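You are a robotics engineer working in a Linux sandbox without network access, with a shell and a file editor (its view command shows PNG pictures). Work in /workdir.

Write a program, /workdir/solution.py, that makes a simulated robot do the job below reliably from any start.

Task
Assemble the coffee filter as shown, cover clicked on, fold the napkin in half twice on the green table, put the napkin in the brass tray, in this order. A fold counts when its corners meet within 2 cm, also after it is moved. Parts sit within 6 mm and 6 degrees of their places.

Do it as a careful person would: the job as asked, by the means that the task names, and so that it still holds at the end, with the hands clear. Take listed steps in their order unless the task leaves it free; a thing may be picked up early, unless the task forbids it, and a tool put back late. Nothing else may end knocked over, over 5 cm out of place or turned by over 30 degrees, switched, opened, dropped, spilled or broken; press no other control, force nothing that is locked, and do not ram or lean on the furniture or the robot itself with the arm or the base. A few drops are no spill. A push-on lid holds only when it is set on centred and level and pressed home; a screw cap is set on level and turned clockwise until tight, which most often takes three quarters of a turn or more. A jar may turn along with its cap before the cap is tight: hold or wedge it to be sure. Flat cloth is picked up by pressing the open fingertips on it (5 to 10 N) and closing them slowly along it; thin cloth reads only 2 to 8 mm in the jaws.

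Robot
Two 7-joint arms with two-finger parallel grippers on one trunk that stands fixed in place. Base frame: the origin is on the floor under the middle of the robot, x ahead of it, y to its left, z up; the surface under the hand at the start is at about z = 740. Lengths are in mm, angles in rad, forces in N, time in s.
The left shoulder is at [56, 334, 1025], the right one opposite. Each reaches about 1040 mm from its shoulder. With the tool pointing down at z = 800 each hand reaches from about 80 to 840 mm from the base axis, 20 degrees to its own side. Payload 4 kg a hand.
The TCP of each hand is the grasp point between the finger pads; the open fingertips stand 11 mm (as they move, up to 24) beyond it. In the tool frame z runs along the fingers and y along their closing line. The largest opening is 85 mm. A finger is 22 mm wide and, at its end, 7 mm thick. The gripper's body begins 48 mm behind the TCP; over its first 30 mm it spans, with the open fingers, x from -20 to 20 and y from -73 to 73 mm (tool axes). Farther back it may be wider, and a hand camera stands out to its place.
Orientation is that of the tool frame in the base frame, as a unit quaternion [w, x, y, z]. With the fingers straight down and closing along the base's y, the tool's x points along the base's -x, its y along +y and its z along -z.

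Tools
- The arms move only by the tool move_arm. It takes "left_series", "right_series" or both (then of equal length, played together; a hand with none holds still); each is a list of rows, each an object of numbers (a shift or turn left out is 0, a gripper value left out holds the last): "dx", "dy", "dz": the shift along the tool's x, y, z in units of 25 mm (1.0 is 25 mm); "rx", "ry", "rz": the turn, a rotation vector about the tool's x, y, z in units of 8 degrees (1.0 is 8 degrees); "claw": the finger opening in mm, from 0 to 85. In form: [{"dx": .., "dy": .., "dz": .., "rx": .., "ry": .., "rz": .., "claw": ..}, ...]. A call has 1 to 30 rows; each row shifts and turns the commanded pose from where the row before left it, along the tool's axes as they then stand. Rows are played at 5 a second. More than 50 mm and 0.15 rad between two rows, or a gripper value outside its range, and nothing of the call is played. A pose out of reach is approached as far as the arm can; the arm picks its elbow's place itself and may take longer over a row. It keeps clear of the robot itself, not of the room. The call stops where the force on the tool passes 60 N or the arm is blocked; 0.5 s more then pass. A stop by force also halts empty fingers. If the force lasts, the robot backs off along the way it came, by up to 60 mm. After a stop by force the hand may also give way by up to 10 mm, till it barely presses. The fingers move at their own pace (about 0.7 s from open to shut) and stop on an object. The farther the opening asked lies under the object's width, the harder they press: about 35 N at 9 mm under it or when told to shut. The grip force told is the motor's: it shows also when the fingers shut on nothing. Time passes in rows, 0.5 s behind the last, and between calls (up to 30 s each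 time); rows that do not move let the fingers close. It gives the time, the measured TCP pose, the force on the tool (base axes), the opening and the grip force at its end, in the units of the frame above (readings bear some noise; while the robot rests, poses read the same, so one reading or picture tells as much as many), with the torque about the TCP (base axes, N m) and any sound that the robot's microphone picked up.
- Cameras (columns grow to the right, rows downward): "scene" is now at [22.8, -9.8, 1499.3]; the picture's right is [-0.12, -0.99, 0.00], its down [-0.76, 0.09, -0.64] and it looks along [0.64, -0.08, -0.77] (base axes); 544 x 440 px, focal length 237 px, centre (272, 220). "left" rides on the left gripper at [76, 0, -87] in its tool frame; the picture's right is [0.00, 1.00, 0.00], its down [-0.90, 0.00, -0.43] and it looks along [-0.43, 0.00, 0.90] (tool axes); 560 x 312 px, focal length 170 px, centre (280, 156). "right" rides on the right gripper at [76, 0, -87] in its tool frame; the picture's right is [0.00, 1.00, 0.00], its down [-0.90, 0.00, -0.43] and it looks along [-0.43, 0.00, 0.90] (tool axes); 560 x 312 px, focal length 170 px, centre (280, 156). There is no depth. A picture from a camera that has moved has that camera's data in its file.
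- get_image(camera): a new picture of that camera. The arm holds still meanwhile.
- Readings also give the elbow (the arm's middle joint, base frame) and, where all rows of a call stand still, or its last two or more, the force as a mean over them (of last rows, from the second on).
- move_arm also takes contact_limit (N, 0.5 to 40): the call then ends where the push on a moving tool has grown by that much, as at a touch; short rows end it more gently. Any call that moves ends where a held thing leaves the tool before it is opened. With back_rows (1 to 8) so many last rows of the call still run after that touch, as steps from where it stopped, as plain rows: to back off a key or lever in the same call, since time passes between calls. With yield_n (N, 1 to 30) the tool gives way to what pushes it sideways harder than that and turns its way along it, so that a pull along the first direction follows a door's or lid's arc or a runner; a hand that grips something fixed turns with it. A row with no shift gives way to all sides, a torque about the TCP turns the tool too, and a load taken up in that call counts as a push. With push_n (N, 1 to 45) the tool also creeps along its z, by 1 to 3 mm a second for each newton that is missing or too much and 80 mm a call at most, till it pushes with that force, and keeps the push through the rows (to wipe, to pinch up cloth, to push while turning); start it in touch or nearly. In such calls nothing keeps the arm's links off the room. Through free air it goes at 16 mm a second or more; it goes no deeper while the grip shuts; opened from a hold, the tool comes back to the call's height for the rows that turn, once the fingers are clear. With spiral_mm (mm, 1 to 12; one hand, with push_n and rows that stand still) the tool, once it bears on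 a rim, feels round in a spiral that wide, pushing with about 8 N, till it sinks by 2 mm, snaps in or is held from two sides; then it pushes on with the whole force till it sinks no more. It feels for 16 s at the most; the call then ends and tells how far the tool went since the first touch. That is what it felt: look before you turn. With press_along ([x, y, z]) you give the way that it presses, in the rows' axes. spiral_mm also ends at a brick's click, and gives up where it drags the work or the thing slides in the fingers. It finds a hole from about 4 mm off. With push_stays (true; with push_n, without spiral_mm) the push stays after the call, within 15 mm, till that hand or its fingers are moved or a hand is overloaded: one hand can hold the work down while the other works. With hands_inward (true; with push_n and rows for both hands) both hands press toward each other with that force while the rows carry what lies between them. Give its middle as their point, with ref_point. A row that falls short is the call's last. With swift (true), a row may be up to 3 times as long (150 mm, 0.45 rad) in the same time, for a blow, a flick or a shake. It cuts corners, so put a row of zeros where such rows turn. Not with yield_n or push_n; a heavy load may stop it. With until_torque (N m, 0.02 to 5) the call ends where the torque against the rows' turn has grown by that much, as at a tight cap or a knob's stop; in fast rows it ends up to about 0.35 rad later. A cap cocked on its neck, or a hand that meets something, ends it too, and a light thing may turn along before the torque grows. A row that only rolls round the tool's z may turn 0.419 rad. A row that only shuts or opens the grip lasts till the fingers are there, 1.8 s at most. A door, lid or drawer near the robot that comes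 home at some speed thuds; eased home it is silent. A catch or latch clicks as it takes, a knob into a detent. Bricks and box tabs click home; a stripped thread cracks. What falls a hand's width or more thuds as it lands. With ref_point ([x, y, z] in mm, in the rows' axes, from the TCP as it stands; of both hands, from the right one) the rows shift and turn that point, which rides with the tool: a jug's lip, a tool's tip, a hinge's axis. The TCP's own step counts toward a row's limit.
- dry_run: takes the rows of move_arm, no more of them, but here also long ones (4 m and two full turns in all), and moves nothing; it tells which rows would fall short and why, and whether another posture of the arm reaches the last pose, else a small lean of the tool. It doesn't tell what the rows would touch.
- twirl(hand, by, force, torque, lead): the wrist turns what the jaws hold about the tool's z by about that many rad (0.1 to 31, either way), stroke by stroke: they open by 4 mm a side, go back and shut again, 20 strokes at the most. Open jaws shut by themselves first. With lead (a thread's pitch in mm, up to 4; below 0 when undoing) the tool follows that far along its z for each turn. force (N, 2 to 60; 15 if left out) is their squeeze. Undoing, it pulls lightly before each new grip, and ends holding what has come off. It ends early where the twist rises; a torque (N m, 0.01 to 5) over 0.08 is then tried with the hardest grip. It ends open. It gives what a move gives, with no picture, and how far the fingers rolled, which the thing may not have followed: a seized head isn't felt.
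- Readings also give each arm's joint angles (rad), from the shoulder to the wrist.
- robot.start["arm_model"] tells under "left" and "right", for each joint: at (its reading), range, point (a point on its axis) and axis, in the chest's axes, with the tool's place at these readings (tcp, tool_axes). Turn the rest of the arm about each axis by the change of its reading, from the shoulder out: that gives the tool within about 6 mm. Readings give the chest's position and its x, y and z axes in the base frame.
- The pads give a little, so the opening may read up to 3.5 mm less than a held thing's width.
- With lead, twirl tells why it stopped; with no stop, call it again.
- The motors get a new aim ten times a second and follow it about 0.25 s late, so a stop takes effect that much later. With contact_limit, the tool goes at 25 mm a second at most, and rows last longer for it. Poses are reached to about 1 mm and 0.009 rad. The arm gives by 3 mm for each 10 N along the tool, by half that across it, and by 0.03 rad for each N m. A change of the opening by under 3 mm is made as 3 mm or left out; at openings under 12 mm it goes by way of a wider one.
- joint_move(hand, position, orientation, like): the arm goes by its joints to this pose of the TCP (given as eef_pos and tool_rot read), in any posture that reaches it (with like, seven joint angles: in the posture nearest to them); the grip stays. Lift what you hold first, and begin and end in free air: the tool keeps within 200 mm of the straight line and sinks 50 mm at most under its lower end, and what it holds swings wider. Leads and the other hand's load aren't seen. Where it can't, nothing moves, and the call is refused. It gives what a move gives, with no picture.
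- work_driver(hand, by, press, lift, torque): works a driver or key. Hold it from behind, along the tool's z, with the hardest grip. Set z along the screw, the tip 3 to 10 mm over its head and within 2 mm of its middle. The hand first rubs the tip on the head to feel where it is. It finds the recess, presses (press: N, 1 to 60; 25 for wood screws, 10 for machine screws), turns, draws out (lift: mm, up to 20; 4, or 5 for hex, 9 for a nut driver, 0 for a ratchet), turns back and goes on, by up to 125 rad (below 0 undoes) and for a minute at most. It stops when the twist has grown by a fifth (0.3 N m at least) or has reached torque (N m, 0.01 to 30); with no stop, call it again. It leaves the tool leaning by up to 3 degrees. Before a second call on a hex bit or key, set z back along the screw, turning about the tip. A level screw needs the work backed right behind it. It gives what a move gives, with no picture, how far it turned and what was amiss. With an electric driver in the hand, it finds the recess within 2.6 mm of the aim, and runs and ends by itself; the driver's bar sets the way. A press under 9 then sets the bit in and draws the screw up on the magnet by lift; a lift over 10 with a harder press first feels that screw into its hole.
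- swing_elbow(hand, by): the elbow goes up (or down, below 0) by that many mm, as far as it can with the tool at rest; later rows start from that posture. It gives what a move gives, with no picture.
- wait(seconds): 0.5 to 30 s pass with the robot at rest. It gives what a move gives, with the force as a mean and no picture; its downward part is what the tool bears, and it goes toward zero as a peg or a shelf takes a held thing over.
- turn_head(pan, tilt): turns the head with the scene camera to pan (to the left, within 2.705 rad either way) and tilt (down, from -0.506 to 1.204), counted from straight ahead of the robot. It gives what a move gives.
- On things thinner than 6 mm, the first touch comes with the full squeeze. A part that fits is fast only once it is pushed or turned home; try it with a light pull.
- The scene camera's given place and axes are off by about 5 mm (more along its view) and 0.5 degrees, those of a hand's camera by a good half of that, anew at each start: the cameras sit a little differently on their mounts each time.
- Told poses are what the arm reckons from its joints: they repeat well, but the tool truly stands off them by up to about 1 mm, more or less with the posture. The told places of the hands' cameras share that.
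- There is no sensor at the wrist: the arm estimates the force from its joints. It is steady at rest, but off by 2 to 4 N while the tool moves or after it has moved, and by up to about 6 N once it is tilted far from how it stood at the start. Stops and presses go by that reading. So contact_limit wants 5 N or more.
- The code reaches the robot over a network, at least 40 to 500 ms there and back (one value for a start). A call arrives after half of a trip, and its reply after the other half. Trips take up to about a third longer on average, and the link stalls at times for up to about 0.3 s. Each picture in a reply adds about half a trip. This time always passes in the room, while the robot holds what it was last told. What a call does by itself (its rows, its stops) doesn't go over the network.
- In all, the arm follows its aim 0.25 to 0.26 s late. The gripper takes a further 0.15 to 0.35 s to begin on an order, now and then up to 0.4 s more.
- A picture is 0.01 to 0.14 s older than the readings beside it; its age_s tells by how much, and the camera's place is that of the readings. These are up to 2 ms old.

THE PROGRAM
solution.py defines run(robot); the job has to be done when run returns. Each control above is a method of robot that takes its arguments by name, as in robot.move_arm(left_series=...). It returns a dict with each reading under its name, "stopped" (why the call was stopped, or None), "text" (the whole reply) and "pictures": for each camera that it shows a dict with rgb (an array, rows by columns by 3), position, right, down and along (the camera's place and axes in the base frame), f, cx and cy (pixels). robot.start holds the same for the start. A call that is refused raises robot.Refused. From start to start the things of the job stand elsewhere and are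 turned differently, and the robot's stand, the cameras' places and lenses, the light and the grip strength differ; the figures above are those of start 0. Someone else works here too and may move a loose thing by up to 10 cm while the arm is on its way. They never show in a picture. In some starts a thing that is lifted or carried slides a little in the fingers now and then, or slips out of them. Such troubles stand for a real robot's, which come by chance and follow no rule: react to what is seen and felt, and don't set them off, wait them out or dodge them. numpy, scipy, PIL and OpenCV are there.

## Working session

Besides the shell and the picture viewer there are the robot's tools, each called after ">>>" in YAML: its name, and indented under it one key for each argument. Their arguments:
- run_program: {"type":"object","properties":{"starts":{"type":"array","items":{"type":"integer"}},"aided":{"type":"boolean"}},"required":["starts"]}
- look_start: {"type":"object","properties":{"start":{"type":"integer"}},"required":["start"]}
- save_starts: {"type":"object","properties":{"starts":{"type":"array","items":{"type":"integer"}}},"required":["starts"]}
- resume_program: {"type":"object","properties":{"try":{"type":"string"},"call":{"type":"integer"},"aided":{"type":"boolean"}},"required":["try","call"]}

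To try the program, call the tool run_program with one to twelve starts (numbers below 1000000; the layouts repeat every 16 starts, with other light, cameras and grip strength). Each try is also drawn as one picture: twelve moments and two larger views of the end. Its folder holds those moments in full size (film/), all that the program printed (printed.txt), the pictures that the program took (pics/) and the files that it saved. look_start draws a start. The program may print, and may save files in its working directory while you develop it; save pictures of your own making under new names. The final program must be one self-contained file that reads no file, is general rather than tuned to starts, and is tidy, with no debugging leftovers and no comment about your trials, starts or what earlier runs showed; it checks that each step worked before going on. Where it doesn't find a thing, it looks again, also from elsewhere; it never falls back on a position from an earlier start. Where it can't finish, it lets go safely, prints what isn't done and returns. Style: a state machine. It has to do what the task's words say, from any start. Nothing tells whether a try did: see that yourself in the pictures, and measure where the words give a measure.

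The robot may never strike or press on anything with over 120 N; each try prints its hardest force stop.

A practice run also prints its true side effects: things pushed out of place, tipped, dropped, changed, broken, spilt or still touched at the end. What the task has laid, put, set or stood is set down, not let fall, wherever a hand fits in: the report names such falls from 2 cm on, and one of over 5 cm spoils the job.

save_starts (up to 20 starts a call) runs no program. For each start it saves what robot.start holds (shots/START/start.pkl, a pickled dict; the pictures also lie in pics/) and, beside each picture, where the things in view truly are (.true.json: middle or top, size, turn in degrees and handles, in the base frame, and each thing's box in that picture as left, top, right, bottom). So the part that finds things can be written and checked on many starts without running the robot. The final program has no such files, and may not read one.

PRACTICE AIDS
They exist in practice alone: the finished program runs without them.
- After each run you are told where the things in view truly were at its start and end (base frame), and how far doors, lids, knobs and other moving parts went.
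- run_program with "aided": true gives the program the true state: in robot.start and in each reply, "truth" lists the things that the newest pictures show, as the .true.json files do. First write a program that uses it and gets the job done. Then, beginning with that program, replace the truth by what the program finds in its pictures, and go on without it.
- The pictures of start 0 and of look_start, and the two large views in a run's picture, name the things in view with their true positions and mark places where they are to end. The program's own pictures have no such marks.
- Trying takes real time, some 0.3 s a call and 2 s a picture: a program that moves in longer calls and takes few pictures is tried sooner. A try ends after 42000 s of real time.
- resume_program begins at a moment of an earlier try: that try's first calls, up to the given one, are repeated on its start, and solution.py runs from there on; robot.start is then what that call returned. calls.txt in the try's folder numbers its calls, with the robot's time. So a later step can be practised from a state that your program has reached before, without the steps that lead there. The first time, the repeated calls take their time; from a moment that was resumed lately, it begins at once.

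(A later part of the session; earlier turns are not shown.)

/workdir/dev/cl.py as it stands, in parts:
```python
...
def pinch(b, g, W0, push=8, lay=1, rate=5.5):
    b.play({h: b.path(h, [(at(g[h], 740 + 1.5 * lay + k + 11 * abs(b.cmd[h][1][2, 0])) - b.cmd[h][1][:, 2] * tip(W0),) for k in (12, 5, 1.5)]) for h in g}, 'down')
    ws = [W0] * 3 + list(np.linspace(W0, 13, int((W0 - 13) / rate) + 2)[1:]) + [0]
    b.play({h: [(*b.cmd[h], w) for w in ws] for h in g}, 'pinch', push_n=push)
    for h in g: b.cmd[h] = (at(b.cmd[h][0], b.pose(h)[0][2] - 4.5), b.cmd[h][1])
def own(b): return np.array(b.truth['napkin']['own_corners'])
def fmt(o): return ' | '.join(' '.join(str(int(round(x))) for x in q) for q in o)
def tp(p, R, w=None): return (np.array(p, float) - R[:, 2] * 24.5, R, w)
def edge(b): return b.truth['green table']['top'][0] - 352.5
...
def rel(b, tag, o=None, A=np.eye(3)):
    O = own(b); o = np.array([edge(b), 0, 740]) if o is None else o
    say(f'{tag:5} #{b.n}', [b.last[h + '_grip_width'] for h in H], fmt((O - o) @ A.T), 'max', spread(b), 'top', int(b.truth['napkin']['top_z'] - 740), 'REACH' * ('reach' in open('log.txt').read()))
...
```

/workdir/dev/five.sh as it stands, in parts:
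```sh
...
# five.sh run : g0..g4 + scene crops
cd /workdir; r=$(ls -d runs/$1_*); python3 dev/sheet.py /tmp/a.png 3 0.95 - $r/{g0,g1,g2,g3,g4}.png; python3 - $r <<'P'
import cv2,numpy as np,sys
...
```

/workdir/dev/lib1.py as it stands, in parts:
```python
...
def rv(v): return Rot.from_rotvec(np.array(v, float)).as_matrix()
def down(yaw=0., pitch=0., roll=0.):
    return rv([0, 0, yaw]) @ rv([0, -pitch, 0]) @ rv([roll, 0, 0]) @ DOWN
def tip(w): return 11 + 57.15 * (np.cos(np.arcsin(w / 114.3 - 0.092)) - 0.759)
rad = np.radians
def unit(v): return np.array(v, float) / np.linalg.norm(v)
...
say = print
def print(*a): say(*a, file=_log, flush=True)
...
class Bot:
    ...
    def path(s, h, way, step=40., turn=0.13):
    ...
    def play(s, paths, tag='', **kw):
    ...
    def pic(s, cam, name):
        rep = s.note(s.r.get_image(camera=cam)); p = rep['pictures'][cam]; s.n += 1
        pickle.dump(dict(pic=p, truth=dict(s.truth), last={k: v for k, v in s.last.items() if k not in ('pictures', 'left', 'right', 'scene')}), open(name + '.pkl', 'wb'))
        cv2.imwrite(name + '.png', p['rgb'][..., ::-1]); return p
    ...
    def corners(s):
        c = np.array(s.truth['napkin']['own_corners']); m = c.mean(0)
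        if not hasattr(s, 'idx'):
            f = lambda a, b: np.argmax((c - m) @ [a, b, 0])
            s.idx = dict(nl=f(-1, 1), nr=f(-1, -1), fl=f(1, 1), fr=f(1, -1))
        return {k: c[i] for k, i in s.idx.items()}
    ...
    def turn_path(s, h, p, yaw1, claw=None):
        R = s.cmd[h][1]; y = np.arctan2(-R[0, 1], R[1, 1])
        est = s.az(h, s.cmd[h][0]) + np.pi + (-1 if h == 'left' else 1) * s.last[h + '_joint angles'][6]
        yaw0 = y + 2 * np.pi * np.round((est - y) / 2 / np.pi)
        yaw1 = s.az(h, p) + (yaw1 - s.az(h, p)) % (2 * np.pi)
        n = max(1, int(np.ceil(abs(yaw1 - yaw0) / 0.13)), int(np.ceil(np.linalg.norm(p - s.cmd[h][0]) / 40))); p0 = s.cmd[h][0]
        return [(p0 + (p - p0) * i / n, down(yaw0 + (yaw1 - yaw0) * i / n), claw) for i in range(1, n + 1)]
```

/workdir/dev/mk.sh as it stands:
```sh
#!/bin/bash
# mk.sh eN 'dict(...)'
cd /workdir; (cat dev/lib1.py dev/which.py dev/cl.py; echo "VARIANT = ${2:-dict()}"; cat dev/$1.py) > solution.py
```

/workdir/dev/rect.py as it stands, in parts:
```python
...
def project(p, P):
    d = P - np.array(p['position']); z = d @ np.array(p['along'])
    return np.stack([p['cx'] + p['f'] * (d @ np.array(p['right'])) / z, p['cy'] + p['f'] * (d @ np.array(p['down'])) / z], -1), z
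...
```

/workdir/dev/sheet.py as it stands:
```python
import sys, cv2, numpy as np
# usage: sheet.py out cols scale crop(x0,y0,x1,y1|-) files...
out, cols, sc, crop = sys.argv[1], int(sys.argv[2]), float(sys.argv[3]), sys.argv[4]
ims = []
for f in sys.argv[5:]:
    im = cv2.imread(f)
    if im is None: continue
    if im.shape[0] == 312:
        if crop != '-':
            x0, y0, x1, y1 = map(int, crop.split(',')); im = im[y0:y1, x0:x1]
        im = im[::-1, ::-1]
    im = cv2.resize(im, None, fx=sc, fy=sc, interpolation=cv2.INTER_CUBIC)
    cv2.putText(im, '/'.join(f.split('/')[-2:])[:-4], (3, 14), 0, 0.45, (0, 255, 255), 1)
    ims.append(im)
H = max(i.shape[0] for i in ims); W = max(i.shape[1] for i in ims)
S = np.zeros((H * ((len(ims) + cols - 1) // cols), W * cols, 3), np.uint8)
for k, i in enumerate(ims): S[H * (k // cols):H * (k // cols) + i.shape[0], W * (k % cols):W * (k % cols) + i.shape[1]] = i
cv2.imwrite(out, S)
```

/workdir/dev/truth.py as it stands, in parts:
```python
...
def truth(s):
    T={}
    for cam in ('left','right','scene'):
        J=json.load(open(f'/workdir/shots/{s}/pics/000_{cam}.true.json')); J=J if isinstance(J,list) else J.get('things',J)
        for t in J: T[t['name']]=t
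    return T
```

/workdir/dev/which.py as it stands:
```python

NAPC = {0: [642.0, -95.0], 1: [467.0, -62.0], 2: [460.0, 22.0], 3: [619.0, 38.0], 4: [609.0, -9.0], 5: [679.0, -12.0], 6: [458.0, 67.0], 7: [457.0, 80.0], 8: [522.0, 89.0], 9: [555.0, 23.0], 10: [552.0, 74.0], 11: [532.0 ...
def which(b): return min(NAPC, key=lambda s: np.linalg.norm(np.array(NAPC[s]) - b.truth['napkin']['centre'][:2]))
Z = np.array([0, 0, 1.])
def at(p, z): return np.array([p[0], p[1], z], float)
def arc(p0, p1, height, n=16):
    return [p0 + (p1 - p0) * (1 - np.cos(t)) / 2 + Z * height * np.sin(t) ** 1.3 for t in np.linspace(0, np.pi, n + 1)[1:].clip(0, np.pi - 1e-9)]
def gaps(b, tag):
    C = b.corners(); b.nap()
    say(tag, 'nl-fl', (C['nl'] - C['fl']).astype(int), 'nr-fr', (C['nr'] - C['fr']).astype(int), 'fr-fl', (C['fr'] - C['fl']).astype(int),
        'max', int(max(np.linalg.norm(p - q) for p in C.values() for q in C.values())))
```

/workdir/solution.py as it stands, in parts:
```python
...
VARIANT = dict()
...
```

```bash
cd /workdir; python3 - <<'E'
s=open('dev/sheet.py').read()
s=s.replace("""    if im.shape[0] == 312:
        if crop != '-':
            x0, y0, x1, y1 = map(int, crop.split(',')); im = im[y0:y1, x0:x1]
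        im = im[::-1, ::-1]
""","""    hand = im.shape[0] == 312
    if hand: im = im[::-1, ::-1]
    if crop != '-':
        x0, y0, x1, y1 = map(int, crop.split(',')); im = im[y0:y1, x0:x1]
""")
open('dev/sheet.py','w').write(s)
E
cat > dev/e23.py <<'E'
V = dict(start=1, stop=9, ang=50, ang2=15, yR=110, yR2=60, over=38, o0=28, th=50, gam=22, gam2=12, rise=14, w=56, lowz=-28, sh=170, dn=24, dd=12, over2=36, press=2.5)
V.update(VARIANT)
def frame(ang): n = np.array([np.sin(rad(ang)), np.cos(rad(ang)), 0]); return n, np.cross(n, Z)
def offs(b, tag, ang):
    n, d = frame(ang); O = own(b); say(tag, 'T-B(d,n)', fmt(np.array([O[0] - O[3], O[1] - O[2]]) @ np.array([d, n]).T)); rel(b, tag)
def fold1w(b):
    C = b.corners(); u = unit(at(C['fr'] + C['fl'] - C['nr'] - C['nl'], 0)); v = np.cross(Z, u); a = np.arctan2(u[1], u[0]); W0 = 56; xe = edge(b); c = sum(C.values()) / 4
    g = {h: c + sg[h] * 149.5 * v for h in H}; yc = V['yR'] - 100
    b.play({h: b.turn_path(h, at(g[h], 850), a + sg[h] * rad(90), W0) for h in H}, 'to')
    pinch(b, g, W0)
    def way(h, pts): return [tp([xe + s, yc + sg[h] * 149.5, 740 + z], down(sg[h] * rad(90))) for s, z in pts]
    b.play({h: b.path(h, [(at(g[h], 805),), (at(g[h], 942),)] + way(h, [(-25, 185), (-25, 125)]), 25) for h in H}, 'lift')
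    e = 143 - V['o0']
    b.play({h: b.path(h, way(h, [(30, 80), (e - 35, 22), (e, 12)]), 20) for h in H}, 'lay')
    b.play({'right': [(*b.cmd['right'], 20)]}, 'open')
    g = np.array([xe + 48, yc - 140, 743.])
    b.play({'right': b.path('right', [(b.cmd['right'][0] + Z * 40,), (at(g, 810), None, 50)], 25)}, 'up'); b.pic('right', 'f0'); offs(b, 'lay', 90)
    b.play({'right': b.path('right', [(g + Z * (tip(50) + k),) for k in (10, 3, 0, -V['press'])])}, 'press')
    P = dict(b.cmd); K0 = at((own(b)[0] + own(b)[3]) / 2, 740); K1 = np.array([xe - V['over'], V['yR'], 740])
    def pose(h, t): Q = rv(t * rad(90 - V['ang']) * Z); return (K0 + (K1 - K0) * t + Q @ (P[h][0] - K0), Q @ P[h][1], None)
    b.play({h: [pose(h, t) for t in (1 - np.cos(np.linspace(0, np.pi, 21)[1:])) / 2] for h in H}, 'turn')
    b.play({'right': b.path('right', [(b.cmd['right'][0] + Z * 20,), (b.cmd['right'][0] + Z * 130,)], 25)}, 'up')
    b.pic('scene', 'f1'); offs(b, 'turn', V['ang'])
def fpose(low, R, w): return (low - R[:, 1] * np.sign(-R[2, 1]) * w / 2 - R[:, 2] * tip(w), R, w)
def face(b, ks, ang, gam, tag, first=True):
    xe = edge(b); n, d = frame(ang); O = own(b)[ks]; K = at(n * (O @ n).max() + d * (O @ d).max(), 740)
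    R = rv(-rad(gam) * Z) @ rv(rad(V['th']) * X) @ down(np.pi); w = V['w']; e = frame(gam)[0]
    want = K + n * V['dn'] + d * V['dd']; low = at(want, 740 + V['lowz']); low[0] = min(low[0], xe - 15)
    if first: b.play({'right': b.turn_path('right', b.cmd['right'][0] + Z * 30, np.pi - rad(gam), w)}, 'turn')
    b.play({'right': b.path('right', [(fpose(low - e * 52, R, w)[0] + Z * 60, R, w), fpose(low - e * 52, R, w)])}, 'lean')
    b.play({'right': b.path('right', [fpose(low, R, w)], 20)}, 'in'); b.pic('right', tag + '0')
    low1 = at(want, 740 + V['rise'])
    b.play({'right': b.path('right', [fpose(at(low, 745), R, w), fpose(low1, R, w)], 10)}, 'rise'); b.pic('right', tag + '1')
    b.play({'right': [fpose(low1, R, x) for x in (48, 39, 30, 21, 13)] + [(fpose(low1, R, 2)[0], R, 0)] * 4}, 'shut'); b.pic('right', tag + '2'); rel(b, 'grip', low1, np.array([d, n, Z]))
def tipof(b, h): return b.cmd[h][0] + b.cmd[h][1][:, 2] * 24.5
def run(robot):
    b = Bot(robot); say(VARIANT); A, B = V['ang'], V['ang2']
    if V['start'] > 1: b.pic('scene', 's')
    if V['start'] <= 1: robot.turn_head(pan=0, tilt=1.1); b.n += 1; fold1w(b)
    if V['start'] <= 2 <= V['stop']: face(b, [0, 3], A, V['gam'], 'g')
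    xe = edge(b); n, d = frame(B)
    if V['start'] <= 3 <= V['stop']:
        P = dict(b.cmd); K = tipof(b, 'right') - frame(A)[0] * V['dn'] - frame(A)[1] * (V['dd'] + 3); K[2] = 740; K2 = np.array([xe - V['over2'], V['yR2'], 740.])
        def way(h, pts):
            out = []
            for s, z, t in pts:
                Q = rv(t * rad(A - B) * Z); out.append((K + (K2 - K) * t + Q @ (P[h][0] - K) + frame(A + (B - A) * t)[1] * s + Z * (z - 14), Q @ P[h][1]))
            return out
        def step(name, pts, cam='scene'):
            b.play({h: b.path(h, way(h, pts), 25) for h in H}, name); b.pic(cam, name); rel(b, name)
        step('w2', [(10, 60, 0), (60, 200, 0), (50, 345, 0), (-75, 345, 1), (-75, 265, 1)])
        step('w3', [(20, 225, 1), (V['sh'] - 20, 125, 1), (V['sh'], 115, 1)])
        O = own(b); K2 = at((O[1] + O[2]) / 2, 740); s = V['sh'] - (K2 - [xe - V['over2'], V['yR2'], 740]) @ d
        step('w4', [(s - 30, 135, 1), (100, 115, 1), (30, 50, 1)], 'right')
        step('w5', [(0, 16, 1)], 'right')
        O = own(b); K2 += at(O[1] + O[2] - O[0] - O[3], 0) / 2 - n * V.get('flop', 6); step('w6', [(0, 12, 1)], 'right')
    if V['start'] <= 4 <= V['stop']:
        R = b.cmd['right'][1]; low = tipof(b, 'right'); e = unit(at(R[:, 2], 0))
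        b.play({'right': [fpose(low, R, 16)] * 2 + b.path('right', [fpose(low - e * 12 - Z * 6, R, 16), fpose(low - e * 50 - Z * 6, R, 16)], 10)}, 'off')
        b.play({'left': [(*b.cmd['left'], 20)]}, 'open'); b.play({'left': b.path('left', [(b.cmd['left'][0] + Z * 40,), (b.cmd['left'][0] + Z * 150 + Y * 60,)], 25)}, 'up')
        b.pic('right', 'r0'); b.pic('scene', 'r1'); rel(b, 'fold2')
    if V['start'] <= 5 <= V['stop']: face(b, [0, 1, 2, 3], B, V['gam2'], 'h', False)
    if V['start'] <= 6 <= V['stop']:
        t = b.truth['brass tray']; c = at(t['centre'], 744); ty = (t['yaw'] + 45) % 90 - 45; n2, d2 = frame(-ty); dg = (n2 + d2) / 2 ** .5
        R = b.cmd['right'][1]; R2 = rv(rad(B + ty) * Z) @ R; p = tipof(b, 'right')
        b.play({'right': b.path('right', [tp(p + (n + d) * 10 + Z * 50, R), tp(p + (n + d) * 80 + Z * 170, R), tp(p + (n + d) * 100 + Z * 260, R)], 25)}, 'lift'); b.pic('scene', 'c0'); rel(b, 'lift')
        def way(pts): return [tp(c + dg * s + Z * z, R2) for s, z in pts]
        b.play({'right': b.path('right', way([(150, 265), (150, 235)]), 30)}, 'over'); b.pic('scene', 'c1')
        b.play({'right': b.path('right', way([(100, 190), (-60, 50), (-95, 32)]), 20)}, 'lay'); b.pic('scene', 'c2'); rel(b, 'lay', c)
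        low = tipof(b, 'right'); e = unit(at(R2[:, 2], 0))
        b.play({'right': [fpose(low, R2, 16)] * 2 + b.path('right', [fpose(low - e * 40, R2, 16), fpose(low - e * 60 + Z * 100, R2, 16)], 15)}, 'off'); b.pic('right', 'c3'); b.pic('scene', 'c4'); rel(b, 'end', c)
E
dev/mk.sh e23
```

```text
(no output)
```

>>> run_program:
  starts: [9]
  aided: true

```text
start 9: the program crashed; ended at 51 s after 16 calls; force stops 0; side effects: cf napkin is still touched; picture: runs/046_start9/film.png
truly, at the start (base frame, mm): drip saucer middle [650.0, 302.0, 746.0], turned 10.0 degrees; filter pot middle [634.0, 467.0, 770.0], turned 102.0 degrees; coffee chamber middle [385.0, 354.0, 773.0], turned 152.0 degrees; plunger middle [542.0, 271.0, 756.0], turned -29.0 degrees; filter cover middle [418.0, 506.0, 752.0], turned -131.0 degrees; napkin middle [555.0, 23.0, 740.0], its own corners [[371.0, 192.0, 741.0], [389.0, -150.0, 741.0], [730.0, -139.0, 741.0], [712.0, 203.0, 741.0]], 100% lying open; green table top [662.0, 50.0, 740.0], turned -90.0 degrees; tray top [460.0, -294.0, 744.0], turned -91.0 degrees; brass tray middle [460.0, -294.0, 751.0], turned -91.0 degrees; leaflet middle [832.0, 348.0, 873.0], turned -89.0 degrees
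truly, at the end (base frame, mm): drip saucer middle [650.0, 302.0, 746.0], turned 10.0 degrees; filter pot middle [634.0, 467.0, 770.0], turned 102.0 degrees; coffee chamber middle [385.0, 354.0, 773.0], turned 152.0 degrees; plunger middle [542.0, 271.0, 756.0], turned -29.0 degrees; filter cover middle [418.0, 506.0, 752.0], turned -131.0 degrees; napkin middle [436.0, 18.0, 742.0], its own corners [[274.0, 121.0, 721.0], [467.0, -159.0, 741.0], [479.0, -162.0, 741.0], [283.0, 110.0, 729.0]], 50% lying open; green table top [662.0, 50.0, 740.0], turned -90.0 degrees; brass tray middle [460.0, -294.0, 751.0], turned -91.0 degrees
{}
lay T-B(d,n) -18 0 | -13 -8
lay   #10 [2.0, 50.0] -16 199 -8 | -18 -144 -31 | -10 -157 -31 | -16 181 -6 max 356 top 27 
turn T-B(d,n) -14 0 | -10 -7
turn  #14 [2.0, 50.0] -36 121 -18 | 158 -159 1 | 170 -162 1 | -26 110 -11 max 349 top 27 
REACH lean ['right hand out of reach, approached as far as the arm can: row 9 (row 9: joint 4 at its end (1 is at the shoulder); short by 33.0 mm and 0.087 rad)']
Traceback (most recent call last):
  File "solution.py", line 177, in run
    if V['start'] <= 2 <= V['stop']: face(b, [0, 3], A, V['gam'], 'g')
                                     ~~~~^^^^^^^^^^^^^^^^^^^^^^^^^^^^^
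  File "solution.py", line 167, in face
    b.play({'right': b.path('right', [(fpose(low - e * 52, R, w)[0] + Z * 60, R, w), fpose(low - e * 52, R, w)])}, 'lean')
    ~~~~~~^^^^^^^^^^^^^^^^^^^^^^^^^^^^^^^^^^^^^^^^^^^^^^^^^^^^^^^^^^^^^^^^^^^^^^^^^^^^^^^^^^^^^^^^^^^^^^^^^^^^^^^^^^^^^^^^
  File "solution.py", line 59, in play
    say('REACH', tag, [l[:200] for l in rep['text'].split('\n') if 'reach' in l]); s.show(rep, paths, tag); raise SystemError('reach')
                                                                                                            ^^^^^^^^^^^^^^^^^^^^^^^^^^
SystemError: reach
```

```bash
cd /workdir; sed -n '/def fold1/,/^def fold2/p' dev/e17.py | cut -c1-200; head -1 dev/e17.py; cat runs/037_start11/printed.txt | cut -c1-200 | head -5; python3 dev/sheet.py /tmp/a.png 2 1.2 - runs/046_start9/f0.png runs/037_start11/f1.png; ls runs/046_start9/film | head -20
```

```text
def fold1(b):
    C = b.corners(); u = unit(at(C['fr'] + C['fl'] - C['nr'] - C['nl'], 0)); v = np.cross(Z, u); a = np.arctan2(u[1], u[0])
    N = dict(left='nl', right='nr'); F = dict(left='fl', right='fr'); W0 = 56; xe = edge(b)
    g = {h: (C[N[h]] + C[F[h]]) / 2 - sg[h] * 22 * v for h in H}; yc = (g['left'][1] + g['right'][1]) / 2 + V['shift']; half = np.linalg.norm(g['left'] - g['right']) / 2
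    b.play({h: b.turn_path(h, at(g[h], 850), a + sg[h] * rad(90), W0) for h in H}, 'to')
    pinch(b, g, W0)
    R = {h: down(sg[h] * rad(90)) for h in H}
    def way(h, pts): return [tp([xe + s, yc + sg[h] * half, 740 + z], R[h]) for s, z in pts]
    b.play({h: b.path(h, [(at(g[h], 805),), (at(g[h], 942),)] + way(h, [(-25, 185), (-25, 115)]), 25) for h in H}, 'lift')
    e = 150 - V['over']
    b.play({h: b.path(h, way(h, [(30, 85), (e - 35, 20), (e, 12)]), 20) for h in H}, 'lay')
    b.play({h: [(*b.cmd[h], 20)] for h in H}, 'open')
    b.play({h: b.path(h, [(b.cmd[h][0] + Z * 40,), (b.cmd[h][0] + Z * 120 - X * 60,)], 25) for h in H}, 'up')
    b.pic('left', 'f1'); rel(b, 'fold1')
def flip(b):
    O = own(b); L = O[0]; Rr = np.array([O[1][0], min(O[1][1], O[2][1]), 741]); xe = edge(b)
    v = unit(at(L - Rr, 0)); u = np.cross(v, Z); a = np.arctan2(u[1], u[0])
    def ori(phi): return rv(rad(phi) * u) @ rv(rad(-V['al']) * v) @ down(a + np.pi)
    P = at(L - v * V['deep'] + u * V['inn'], V.get('z', 738)); R0 = ori(-V['th']); V['inn'] -= max(0, P[0] - (xe - 14)); P[0] = min(P[0], xe - 14)
    b.play({'left': b.turn_path('left', at(P + v * 80, 880), a + np.pi, V.get('w', 50)), 'right': b.path('right', [(np.array([xe + 260, Rr[1] + 60, 900]), down(rad(-90), 0, rad(0)))])}, 'turn')
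    b.play({'left': b.path('left', [tp(P + v * 70 + Z * 50, R0), tp(P + v * 70, R0)])}, 'lean')
    b.play({'left': b.path('left', [tp(P, R0)], 20)}, 'in', contact_limit=8); b.pic('left', 'g0')
    b.claw('left', [38, 26, 14, 0], 'shut'); b.pic('left', 'g1'); rel(b, 'grip', P)
    Q = at(Rr + v * V['short'] + u * V['inn'], 740 + V['h']); way = []
    for t in np.linspace(0, 1, 15)[1:]:
        s = (1 - np.cos(np.pi * t)) / 2
        way.append(tp(P + (Q - P) * s + Z * V['top'] * np.sin(np.pi * t) ** 1.2 * (t < 1) if t < 1 else Q, ori(-V['th'] + (V['end'] + V['th']) * min(1, t * 1.3))))
    b.play({'left': b.path('left', way[:7])}, 'flip'); b.pic('scene', 'm0'); b.pic('left', 'g2')
    b.play({'left': b.path('left', way[7:], 25)}, 'flip'); b.pic('scene', 'm1'); b.pic('left', 'g3'); rel(b, 'held', at(Rr, 740))
    b.claw('left', [20, 60, 60], 'open')
    b.play({'left': b.path('left', [(b.cmd['left'][0] + Z * 40,), (b.cmd['left'][0] + Z * 130 + v * 60,)], 25)}, 'up')
    b.pic('left', 'g4'); rel(b, 'done', at(Rr, 740))
def run(robot):
    b = Bot(robot); say(VARIANT)
    if V['start'] > 1: b.pic('scene', 's')
    if V['start'] <= 1: fold1(b)
    if V['start'] <= 2 <= V['stop']: flip(b)
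V = dict(start=1, stop=9, over=24, th=55, al=0, deep=22, inn=14, top=125, end=0, h=22, short=18, shift=0)
{'over': 34}
fold1 #9 [20.5, 20.1] -30 118 -8 | -32 -226 -10 | -28 -233 -11 | -26 108 -7 max 351 top 15.0 
grip  #15 [0.0, 20.1] -14 22 -10 | -16 -322 -12 | -11 -329 -13 | -10 12 -9 max 351 top 15.0 
held  #21 [0.0, 20.1] 2 351 -8 | 0 7 -10 | 5 0 -11 | 6 341 -7 max 351 top 15.0 
done  #24 [60.1, 20.1] 2 351 -8 | 0 7 -10 | 5 0 -11 | 6 341 -7 max 351 top 15.0 
00_0s.png
01_8s.png
02_8s.png
03_22s.png
04_27s.png
05_32s.png
06_32s.png
07_39s.png
08_41s.png
09_46s.png
10_46s.png
11_51s.png
```

View /tmp/a.png

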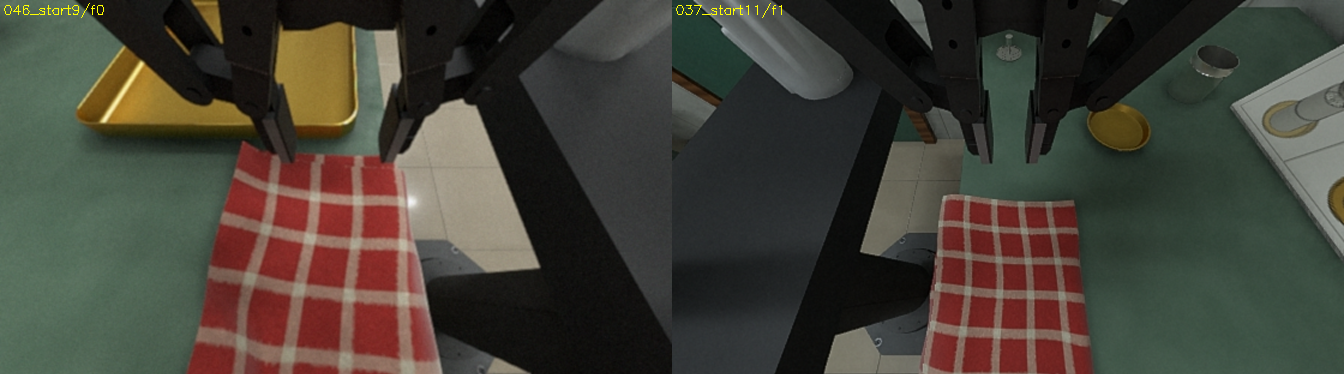

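```bash
cd /workdir; cat > dev/e24.py <<'E'
V = dict(du=(0, 0), half=149.5, e=115, low=125, ins=22, mid=0)
V.update(VARIANT)
def offs(b, tag):
    b.pic('scene', tag); O = own(b); say(f'{tag:5} #{b.n}', 'T-B xyz', fmt([O[0] - O[3], O[1] - O[2]]), ' B', fmt([O[3] - [edge(b), 0, 740], O[2] - [edge(b), 0, 740]]))
def run(robot):
    b = Bot(robot); say(VARIANT)
    C = b.corners(); u = unit(at(C['fr'] + C['fl'] - C['nr'] - C['nl'], 0)); v = np.cross(Z, u); a = np.arctan2(u[1], u[0]); W0 = 56; xe = edge(b); c = sum(C.values()) / 4
    M = dict(left=(C['nl'] + C['fl']) / 2, right=(C['nr'] + C['fr']) / 2)
    g = {h: (M[h] if V['mid'] else c + sg[h] * 171.5 * v) - sg[h] * V['ins'] * v + u * V['du'][h == 'right'] for h in H}; yc = c[1]
    b.play({h: b.turn_path(h, at(g[h], 850), a + sg[h] * rad(90), W0) for h in H}, 'to')
    pinch(b, g, W0)
    def way(h, pts): return [tp([xe + s, yc + sg[h] * V['half'], 740 + z], down(sg[h] * rad(90))) for s, z in pts]
    b.play({h: b.path(h, [(at(g[h], 805),), (at(g[h], 942),)] + way(h, [(-25, 185)]), 25) for h in H}, 'lift'); offs(b, 'hang')
    b.play({h: b.path(h, way(h, [(-25, V['low']), (30, 80)]), 20) for h in H}, 'lay'); offs(b, 'mid')
    e = V['e']
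    b.play({h: b.path(h, way(h, [(e - 35, 22), (e, 12)]), 20) for h in H}, 'lay'); offs(b, 'laid')
    b.play({h: b.path(h, way(h, [(e + 50, 12)]), 20) for h in H}, 'lay'); offs(b, 'more')
    b.play({h: [(*b.cmd[h], 20)] for h in H}, 'open')
    b.play({h: b.path(h, [(b.cmd[h][0] + Z * 40,), (b.cmd[h][0] + Z * 100,)], 25) for h in H}, 'up'); offs(b, 'free')
E
dev/mk.sh e24 "dict()"
```

```text
(no output)
```

>>> run_program:
  starts: [9,11]
  aided: true

```text
start 9: the program ran to its end; ended at 34 s after 15 calls; force stops 0; side effects: none; picture: runs/047_start9/film.png
truly, at the start (base frame, mm): drip saucer middle [650.0, 302.0, 746.0], turned 10.0 degrees; filter pot middle [634.0, 467.0, 770.0], turned 102.0 degrees; coffee chamber middle [385.0, 354.0, 773.0], turned 152.0 degrees; plunger middle [542.0, 271.0, 756.0], turned -29.0 degrees; filter cover middle [418.0, 506.0, 752.0], turned -131.0 degrees; napkin middle [555.0, 23.0, 740.0], its own corners [[371.0, 192.0, 741.0], [389.0, -150.0, 741.0], [730.0, -139.0, 741.0], [712.0, 203.0, 741.0]], 100% lying open; green table top [662.0, 50.0, 740.0], turned -90.0 degrees; tray top [460.0, -294.0, 744.0], turned -91.0 degrees; brass tray middle [460.0, -294.0, 751.0], turned -91.0 degrees; leaflet middle [832.0, 348.0, 873.0], turned -89.0 degrees
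truly, at the end (base frame, mm): drip saucer middle [650.0, 302.0, 746.0], turned 10.0 degrees; filter pot middle [634.0, 467.0, 770.0], turned 102.0 degrees; coffee chamber middle [385.0, 354.0, 773.0], turned 152.0 degrees; plunger middle [542.0, 271.0, 756.0], turned -29.0 degrees; filter cover middle [418.0, 506.0, 752.0], turned -131.0 degrees; napkin middle [414.0, 25.0, 742.0], its own corners [[344.0, 212.0, 741.0], [323.0, -132.0, 742.0], [332.0, -146.0, 741.0], [344.0, 196.0, 741.0]], 53% lying open; green table top [662.0, 50.0, 740.0], turned -90.0 degrees; tray top [460.0, -294.0, 744.0], turned -91.0 degrees; brass tray middle [460.0, -294.0, 751.0], turned -91.0 degrees; coffee beaker middle [830.0, -200.0, 775.0], turned 90.0 degrees; leaflet middle [832.0, 348.0, 873.0], turned -89.0 degrees; cooling bowl middle [820.0, -320.0, 759.0], turned 90.0 degrees
{}
hang  #6 T-B xyz -9 13 1 | -11 11 -3  B -12 194 38 | -20 -147 33
mid   #8 T-B xyz -1 11 -1 | -6 12 -7  B -2 195 -59 | -2 -149 -62
laid  #10 T-B xyz 0 15 0 | -7 14 -6  B -14 196 -5 | -20 -146 -16
more  #12 T-B xyz 0 16 0 | -10 14 1  B 36 196 1 | 22 -146 1
free  #15 T-B xyz 0 16 0 | -9 14 1  B 34 196 1 | 22 -146 1

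start 11: the program ran to its end; ended at 32 s after 15 calls; force stops 0; side effects: none; picture: runs/047_start11/film.png
truly, at the start (base frame, mm): drip saucer middle [534.0, 221.0, 746.0], turned -116.0 degrees; filter pot middle [665.0, 299.0, 770.0], turned 151.0 degrees; coffee chamber middle [536.0, 412.0, 773.0], turned -111.0 degrees; plunger middle [376.0, 403.0, 756.0], turned 156.0 degrees; filter cover middle [481.0, 330.0, 752.0], turned 94.0 degrees; napkin middle [532.0, -63.0, 740.0], its own corners [[359.0, 118.0, 741.0], [355.0, -225.0, 741.0], [696.0, -237.0, 741.0], [701.0, 107.0, 741.0]], 100% lying open; green table top [662.0, -50.0, 740.0], turned -90.0 degrees; tray top [555.0, -387.0, 744.0], turned -105.0 degrees; leaflet middle [835.0, 66.0, 873.0], turned -86.0 degrees; brass tray middle [555.0, -387.0, 751.0], turned -105.0 degrees; coffee beaker middle [830.0, -300.0, 775.0], turned 90.0 degrees
truly, at the end (base frame, mm): drip saucer middle [534.0, 221.0, 746.0], turned -116.0 degrees; filter pot middle [665.0, 299.0, 770.0], turned 151.0 degrees; coffee chamber middle [536.0, 412.0, 773.0], turned -111.0 degrees; plunger middle [376.0, 403.0, 756.0], turned 156.0 degrees; filter cover middle [481.0, 330.0, 752.0], turned 94.0 degrees; napkin middle [407.0, -62.0, 741.0], its own corners [[324.0, 118.0, 741.0], [323.0, -226.0, 742.0], [331.0, -235.0, 741.0], [329.0, 106.0, 741.0]], 53% lying open; green table top [662.0, -50.0, 740.0], turned -90.0 degrees; tray top [555.0, -387.0, 744.0], turned -105.0 degrees; brass tray middle [555.0, -387.0, 751.0], turned -105.0 degrees; leaflet middle [835.0, 66.0, 873.0], turned -86.0 degrees; coffee beaker middle [830.0, -300.0, 775.0], turned 90.0 degrees; cooling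 bowl middle [820.0, -420.0, 759.0], turned 90.0 degrees
{}
hang  #6 T-B xyz -12 10 -1 | -9 9 -2  B -26 107 33 | -20 -235 33
mid   #8 T-B xyz -2 10 -2 | -5 9 -5  B -2 108 -65 | -2 -235 -63
laid  #10 T-B xyz -2 13 -2 | -3 9 -4  B -20 105 -21 | -20 -235 -20
more  #12 T-B xyz -5 11 0 | -8 9 1  B 20 106 1 | 22 -236 1
free  #15 T-B xyz -5 12 0 | -8 9 1  B 20 106 1 | 22 -235 1
```

```bash
cd /workdir; dev/mk.sh e24 "dict(mid=1)"
```

```text
(no output)
```

>>> run_program:
  starts: [9]
  aided: true

```text
start 9: the program ran to its end; ended at 29 s after 15 calls; force stops 0; side effects: none; picture: runs/048_start9/film.png
truly, at the start (base frame, mm): drip saucer middle [650.0, 302.0, 746.0], turned 10.0 degrees; filter pot middle [634.0, 467.0, 770.0], turned 102.0 degrees; coffee chamber middle [385.0, 354.0, 773.0], turned 152.0 degrees; plunger middle [542.0, 271.0, 756.0], turned -29.0 degrees; filter cover middle [418.0, 506.0, 752.0], turned -131.0 degrees; napkin middle [555.0, 23.0, 740.0], its own corners [[371.0, 192.0, 741.0], [389.0, -150.0, 741.0], [730.0, -139.0, 741.0], [712.0, 203.0, 741.0]], 100% lying open; green table top [662.0, 50.0, 740.0], turned -90.0 degrees; tray top [460.0, -294.0, 744.0], turned -91.0 degrees; brass tray middle [460.0, -294.0, 751.0], turned -91.0 degrees; leaflet middle [832.0, 348.0, 873.0], turned -89.0 degrees
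truly, at the end (base frame, mm): drip saucer middle [650.0, 302.0, 746.0], turned 10.0 degrees; filter pot middle [634.0, 467.0, 770.0], turned 102.0 degrees; coffee chamber middle [385.0, 354.0, 773.0], turned 152.0 degrees; plunger middle [542.0, 271.0, 756.0], turned -29.0 degrees; filter cover middle [418.0, 506.0, 752.0], turned -131.0 degrees; napkin middle [412.0, 25.0, 742.0], its own corners [[345.0, 211.0, 741.0], [324.0, -132.0, 742.0], [328.0, -145.0, 741.0], [339.0, 198.0, 741.0]], 52% lying open; green table top [662.0, 50.0, 740.0], turned -90.0 degrees; tray top [460.0, -294.0, 744.0], turned -91.0 degrees; brass tray middle [460.0, -294.0, 751.0], turned -91.0 degrees; coffee beaker middle [830.0, -200.0, 775.0], turned 90.0 degrees; leaflet middle [832.0, 348.0, 873.0], turned -89.0 degrees; cooling bowl middle [820.0, -320.0, 759.0], turned 90.0 degrees
{'mid': 1}
hang  #6 T-B xyz -25 13 4 | -8 12 -1  B -8 197 40 | -16 -144 31
mid   #8 T-B xyz 0 12 3 | -4 11 -2  B -2 198 -59 | 0 -145 -67
laid  #10 T-B xyz 3 13 6 | -6 12 1  B -16 200 -7 | -14 -141 -29
more  #12 T-B xyz 6 13 0 | -4 13 1  B 30 200 1 | 18 -143 1
free  #15 T-B xyz 6 13 0 | -4 13 1  B 30 198 1 | 18 -145 1
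```

```bash
cd /workdir
cat dev/rect.py; cat dev/truth.py; ls runs/008_start11 runs/004_start11 | head -40
```

```text
import numpy as np, cv2, pickle, sys
def project(p, P):
    d = P - np.array(p['position']); z = d @ np.array(p['along'])
    return np.stack([p['cx'] + p['f'] * (d @ np.array(p['right'])) / z, p['cy'] + p['f'] * (d @ np.array(p['down'])) / z], -1), z
def rect(p, c, half=230, z=741, s=1.5):
    n = int(2 * half * s); a = (np.arange(n) - n / 2 + .5) / s
    X, Y = np.meshgrid(c[0] - a, c[1] - a, indexing='ij')
    uv, d = project(p, np.stack([X, Y, np.full_like(X, z)], -1)); uv[d < 1] = -9
    return cv2.remap(p['rgb'], (uv[..., 0] - .5).astype('f4'), (uv[..., 1] - .5).astype('f4'), cv2.INTER_LINEAR)
if __name__ == '__main__':
    out, half, s, cols = sys.argv[1], float(sys.argv[2]), float(sys.argv[3]), int(sys.argv[4]); ims = []
    for f in sys.argv[5:]:
        d = pickle.load(open(f, 'rb')); t = d['truth']['napkin']; c = t['centre']
        im = rect(d['pic'], c, half, s=s)[..., ::-1].copy(); n = len(im)
        for i, q in enumerate(t['own_corners']):
            xy = (int(n / 2 - (q[1] - c[1]) * s), int(n / 2 - (q[0] - c[0]) * s)); cv2.circle(im, xy, 2, [(255, 0, 0), (255, 255, 0), (0, 255, 255), (255, 0, 255)][i], -1)
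        cv2.putText(im, f[-20:-4], (2, 12), 0, .45, (0, 255, 255)); ims.append(im)
    while len(ims) % cols: ims.append(ims[0] * 0)
    cv2.imwrite(out, np.vstack([np.hstack(ims[i:i + cols]) for i in range(0, len(ims), cols)]))
import json
def truth(s):
    T={}
    for cam in ('left','right','scene'):
        J=json.load(open(f'/workdir/shots/{s}/pics/000_{cam}.true.json')); J=J if isinstance(J,list) else J.get('things',J)
        for t in J: T[t['name']]=t
    return T
runs/004_start11:
a0.pkl
a0.png
a1.pkl
a1.png
a2.pkl
a2.png
a3.pkl
a3.png
a4.pkl
a4.png
a5.pkl
a5.png
a6.pkl
a6.png
a7.pkl
a7.png
a8.pkl
a8.png
a9.pkl
a9.png
calls.txt
film
film.png
pics
printed.txt
solution.py

runs/008_start11:
calls.txt
film
film.png
l0.pkl
l0.png
l1.pkl
l1.png
l2.pkl
l2.png
l3.pkl
l3.png
```

```bash
cd /workdir; cat > dev/mesh.py <<'E'
import sys; sys.path.insert(0,'dev')
from rect import *; from truth import truth
S=2.;N=int(400*S); acc=[]; 
for s in range(16):
    st=pickle.load(open(f'shots/{s}/start.pkl','rb')); t=truth(s)['napkin']; O=np.array(t['own_corners']); c=O.mean(0)
    u=O[2]+O[3]-O[0]-O[1]; u[2]=0; u/=np.linalg.norm(u); v=np.array([-u[1],u[0],0])
    if s<3: print(np.round((O-c)@np.array([u,v]).T,1).tolist())
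    a=(np.arange(N)-N/2+.5)/S; U,W=np.meshgrid(-a,-a,indexing='ij'); P=c+U[...,None]*u+W[...,None]*v
    for cam,p in st['pictures'].items():
        uv,z=project(p,P); im=cv2.remap(p['rgb'],(uv[...,0]-.5).astype('f4'),(uv[...,1]-.5).astype('f4'),cv2.INTER_CUBIC)
        red=(im[...,0]>1.5*im[...,1].astype(float))&(im[...,0]>50); acc.append((red.mean(),s,cam,im))
acc.sort(key=lambda a:-a[0]); print([(round(a[0],2),a[1],a[2]) for a in acc[:8]])
ims=[a[3] for a in acc if a[2]!='scene'][:1]+[a[3] for a in acc if a[2]=='scene'][:1]
im=np.hstack(ims)[...,::-1].copy(); im[N//2]=(255,255,0)
cv2.imwrite('/tmp/a.png',im)
E
python3 dev/mesh.py
```

```text
[[-174.3, 172.0], [-167.8, -172.0], [174.3, -171.5], [167.8, 171.5]]
[[-174.3, 171.5], [-167.2, -171.5], [174.3, -171.5], [167.2, 171.5]]
[[-174.0, 172.0], [-167.5, -172.0], [174.5, -171.5], [167.0, 171.5]]
[(np.float64(0.6), 13, 'scene'), (np.float64(0.58), 4, 'scene'), (np.float64(0.5), 2, 'right'), (np.float64(0.5), 12, 'scene'), (np.float64(0.49), 2, 'left'), (np.float64(0.49), 5, 'scene'), (np.float64(0.48), 2, 'scene'), (np.float64(0.48), 12, 'right')]
```

View /tmp/a.png

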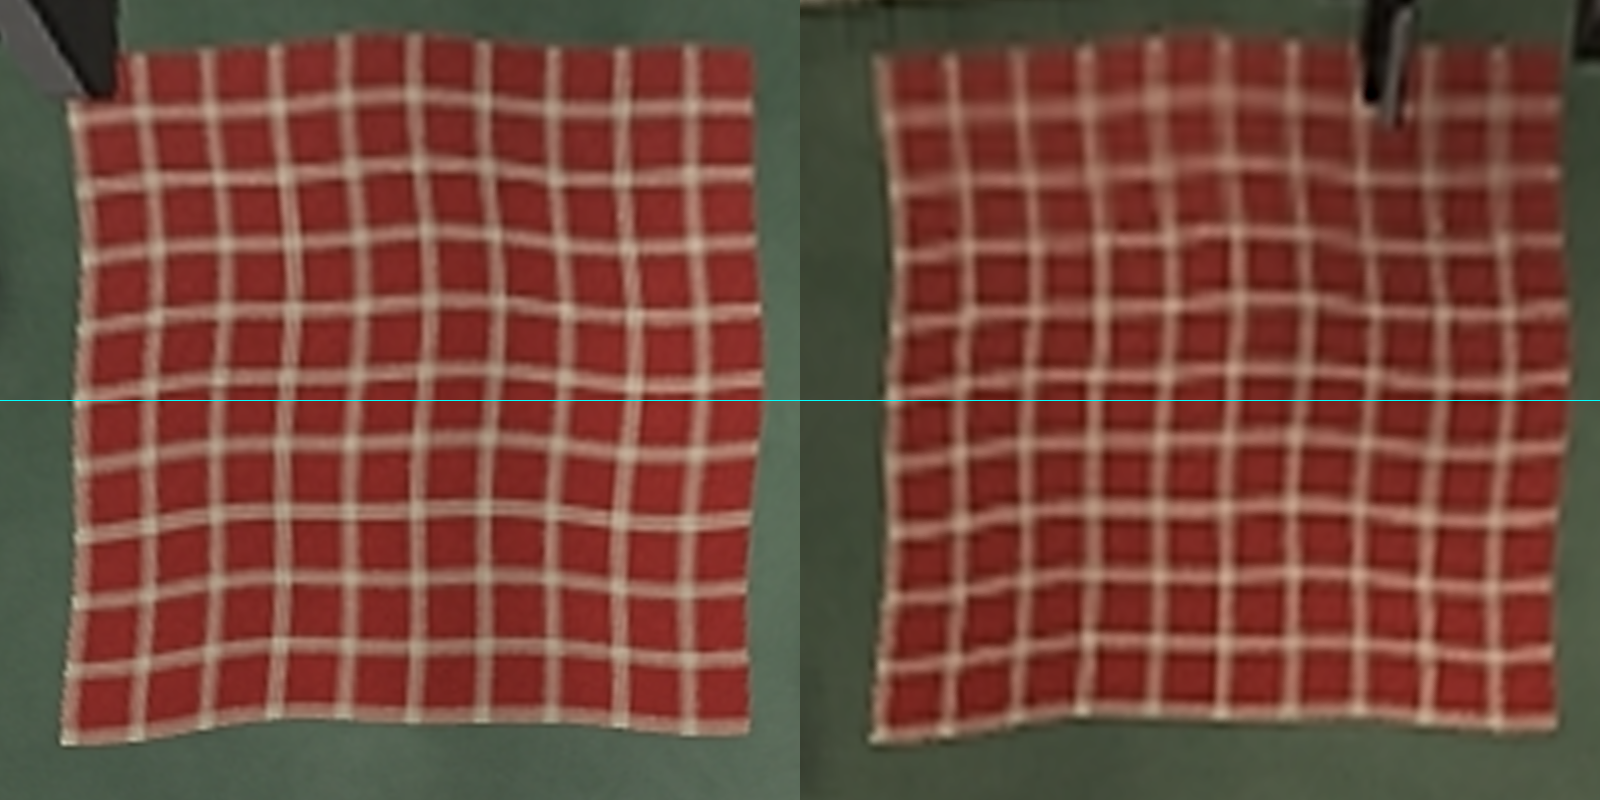

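```bash
cd /workdir
cat > dev/e24.py <<'E'
V = dict(du=(1, 3.5), pull=0, e=170, low=115, ins=(34, 17), w0=62, lay='wiper')
V.update(VARIANT)
def offs(b, tag):
    b.pic('scene', tag); O = own(b); say(f'{tag:5} #{b.n}', [b.last[h + '_grip_width'] for h in H], 'T-B xyz', fmt([O[0] - O[3], O[1] - O[2]]), ' B', fmt([O[3] - [edge(b), 0, 740], O[2] - [edge(b), 0, 740]]), 'top', b.truth['napkin']['top_z'] - 740)
def run(robot):
    b = Bot(robot); say(VARIANT)
    C = b.corners(); u = unit(at(C['fr'] + C['fl'] - C['nr'] - C['nl'], 0)); v = np.cross(Z, u); a = np.arctan2(u[1], u[0]); W0 = V['w0']; xe = edge(b); c = sum(C.values()) / 4
    off = dict(left=165 - V['ins'][0], right=V['ins'][1] - 178.5); du = dict(zip(H, V['du']))
    g = {h: c + off[h] * v + u * du[h] for h in H}; yc = c[1]
    b.play({h: b.turn_path(h, at(g[h], 850), a + sg[h] * rad(90), W0) for h in H}, 'to')
    pinch(b, g, W0)
    def way(h, pts): return [tp([xe + s, yc + off[h] + sg[h] * V['pull'], 740 + z], down(sg[h] * rad(90))) for s, z in pts]
    e = V['e']
    if V['lay'] == 'wiper':
        b.play({h: b.path(h, [(at(g[h], 805),), (at(g[h], 942),)] + way(h, [(-25, 185)]), 25) for h in H}, 'lift'); offs(b, 'hang')
        b.play({h: b.path(h, way(h, [(-25, V['low']), (30, 80), (e - 35, 22), (e, 12)]), 20) for h in H}, 'lay')
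    else:
        b.play({h: b.path(h, [(at(g[h], 805),), (at(g[h], 942),)] + way(h, [(10, 185)]), 25) for h in H}, 'lift'); offs(b, 'hang')
        b.play({h: b.path(h, way(h, [(20, 155), (60, 130), (200, 14), (220, 12)]), 20) for h in H}, 'lay')
    b.play({h: [(*b.cmd[h], 20)] for h in H}, 'open')
    b.play({h: b.path(h, [(b.cmd[h][0] + Z * 40,), (b.cmd[h][0] + Z * 100,)], 25) for h in H}, 'up'); offs(b, 'free')
E
dev/mk.sh e24 "dict()"
```

```text
(no output)
```

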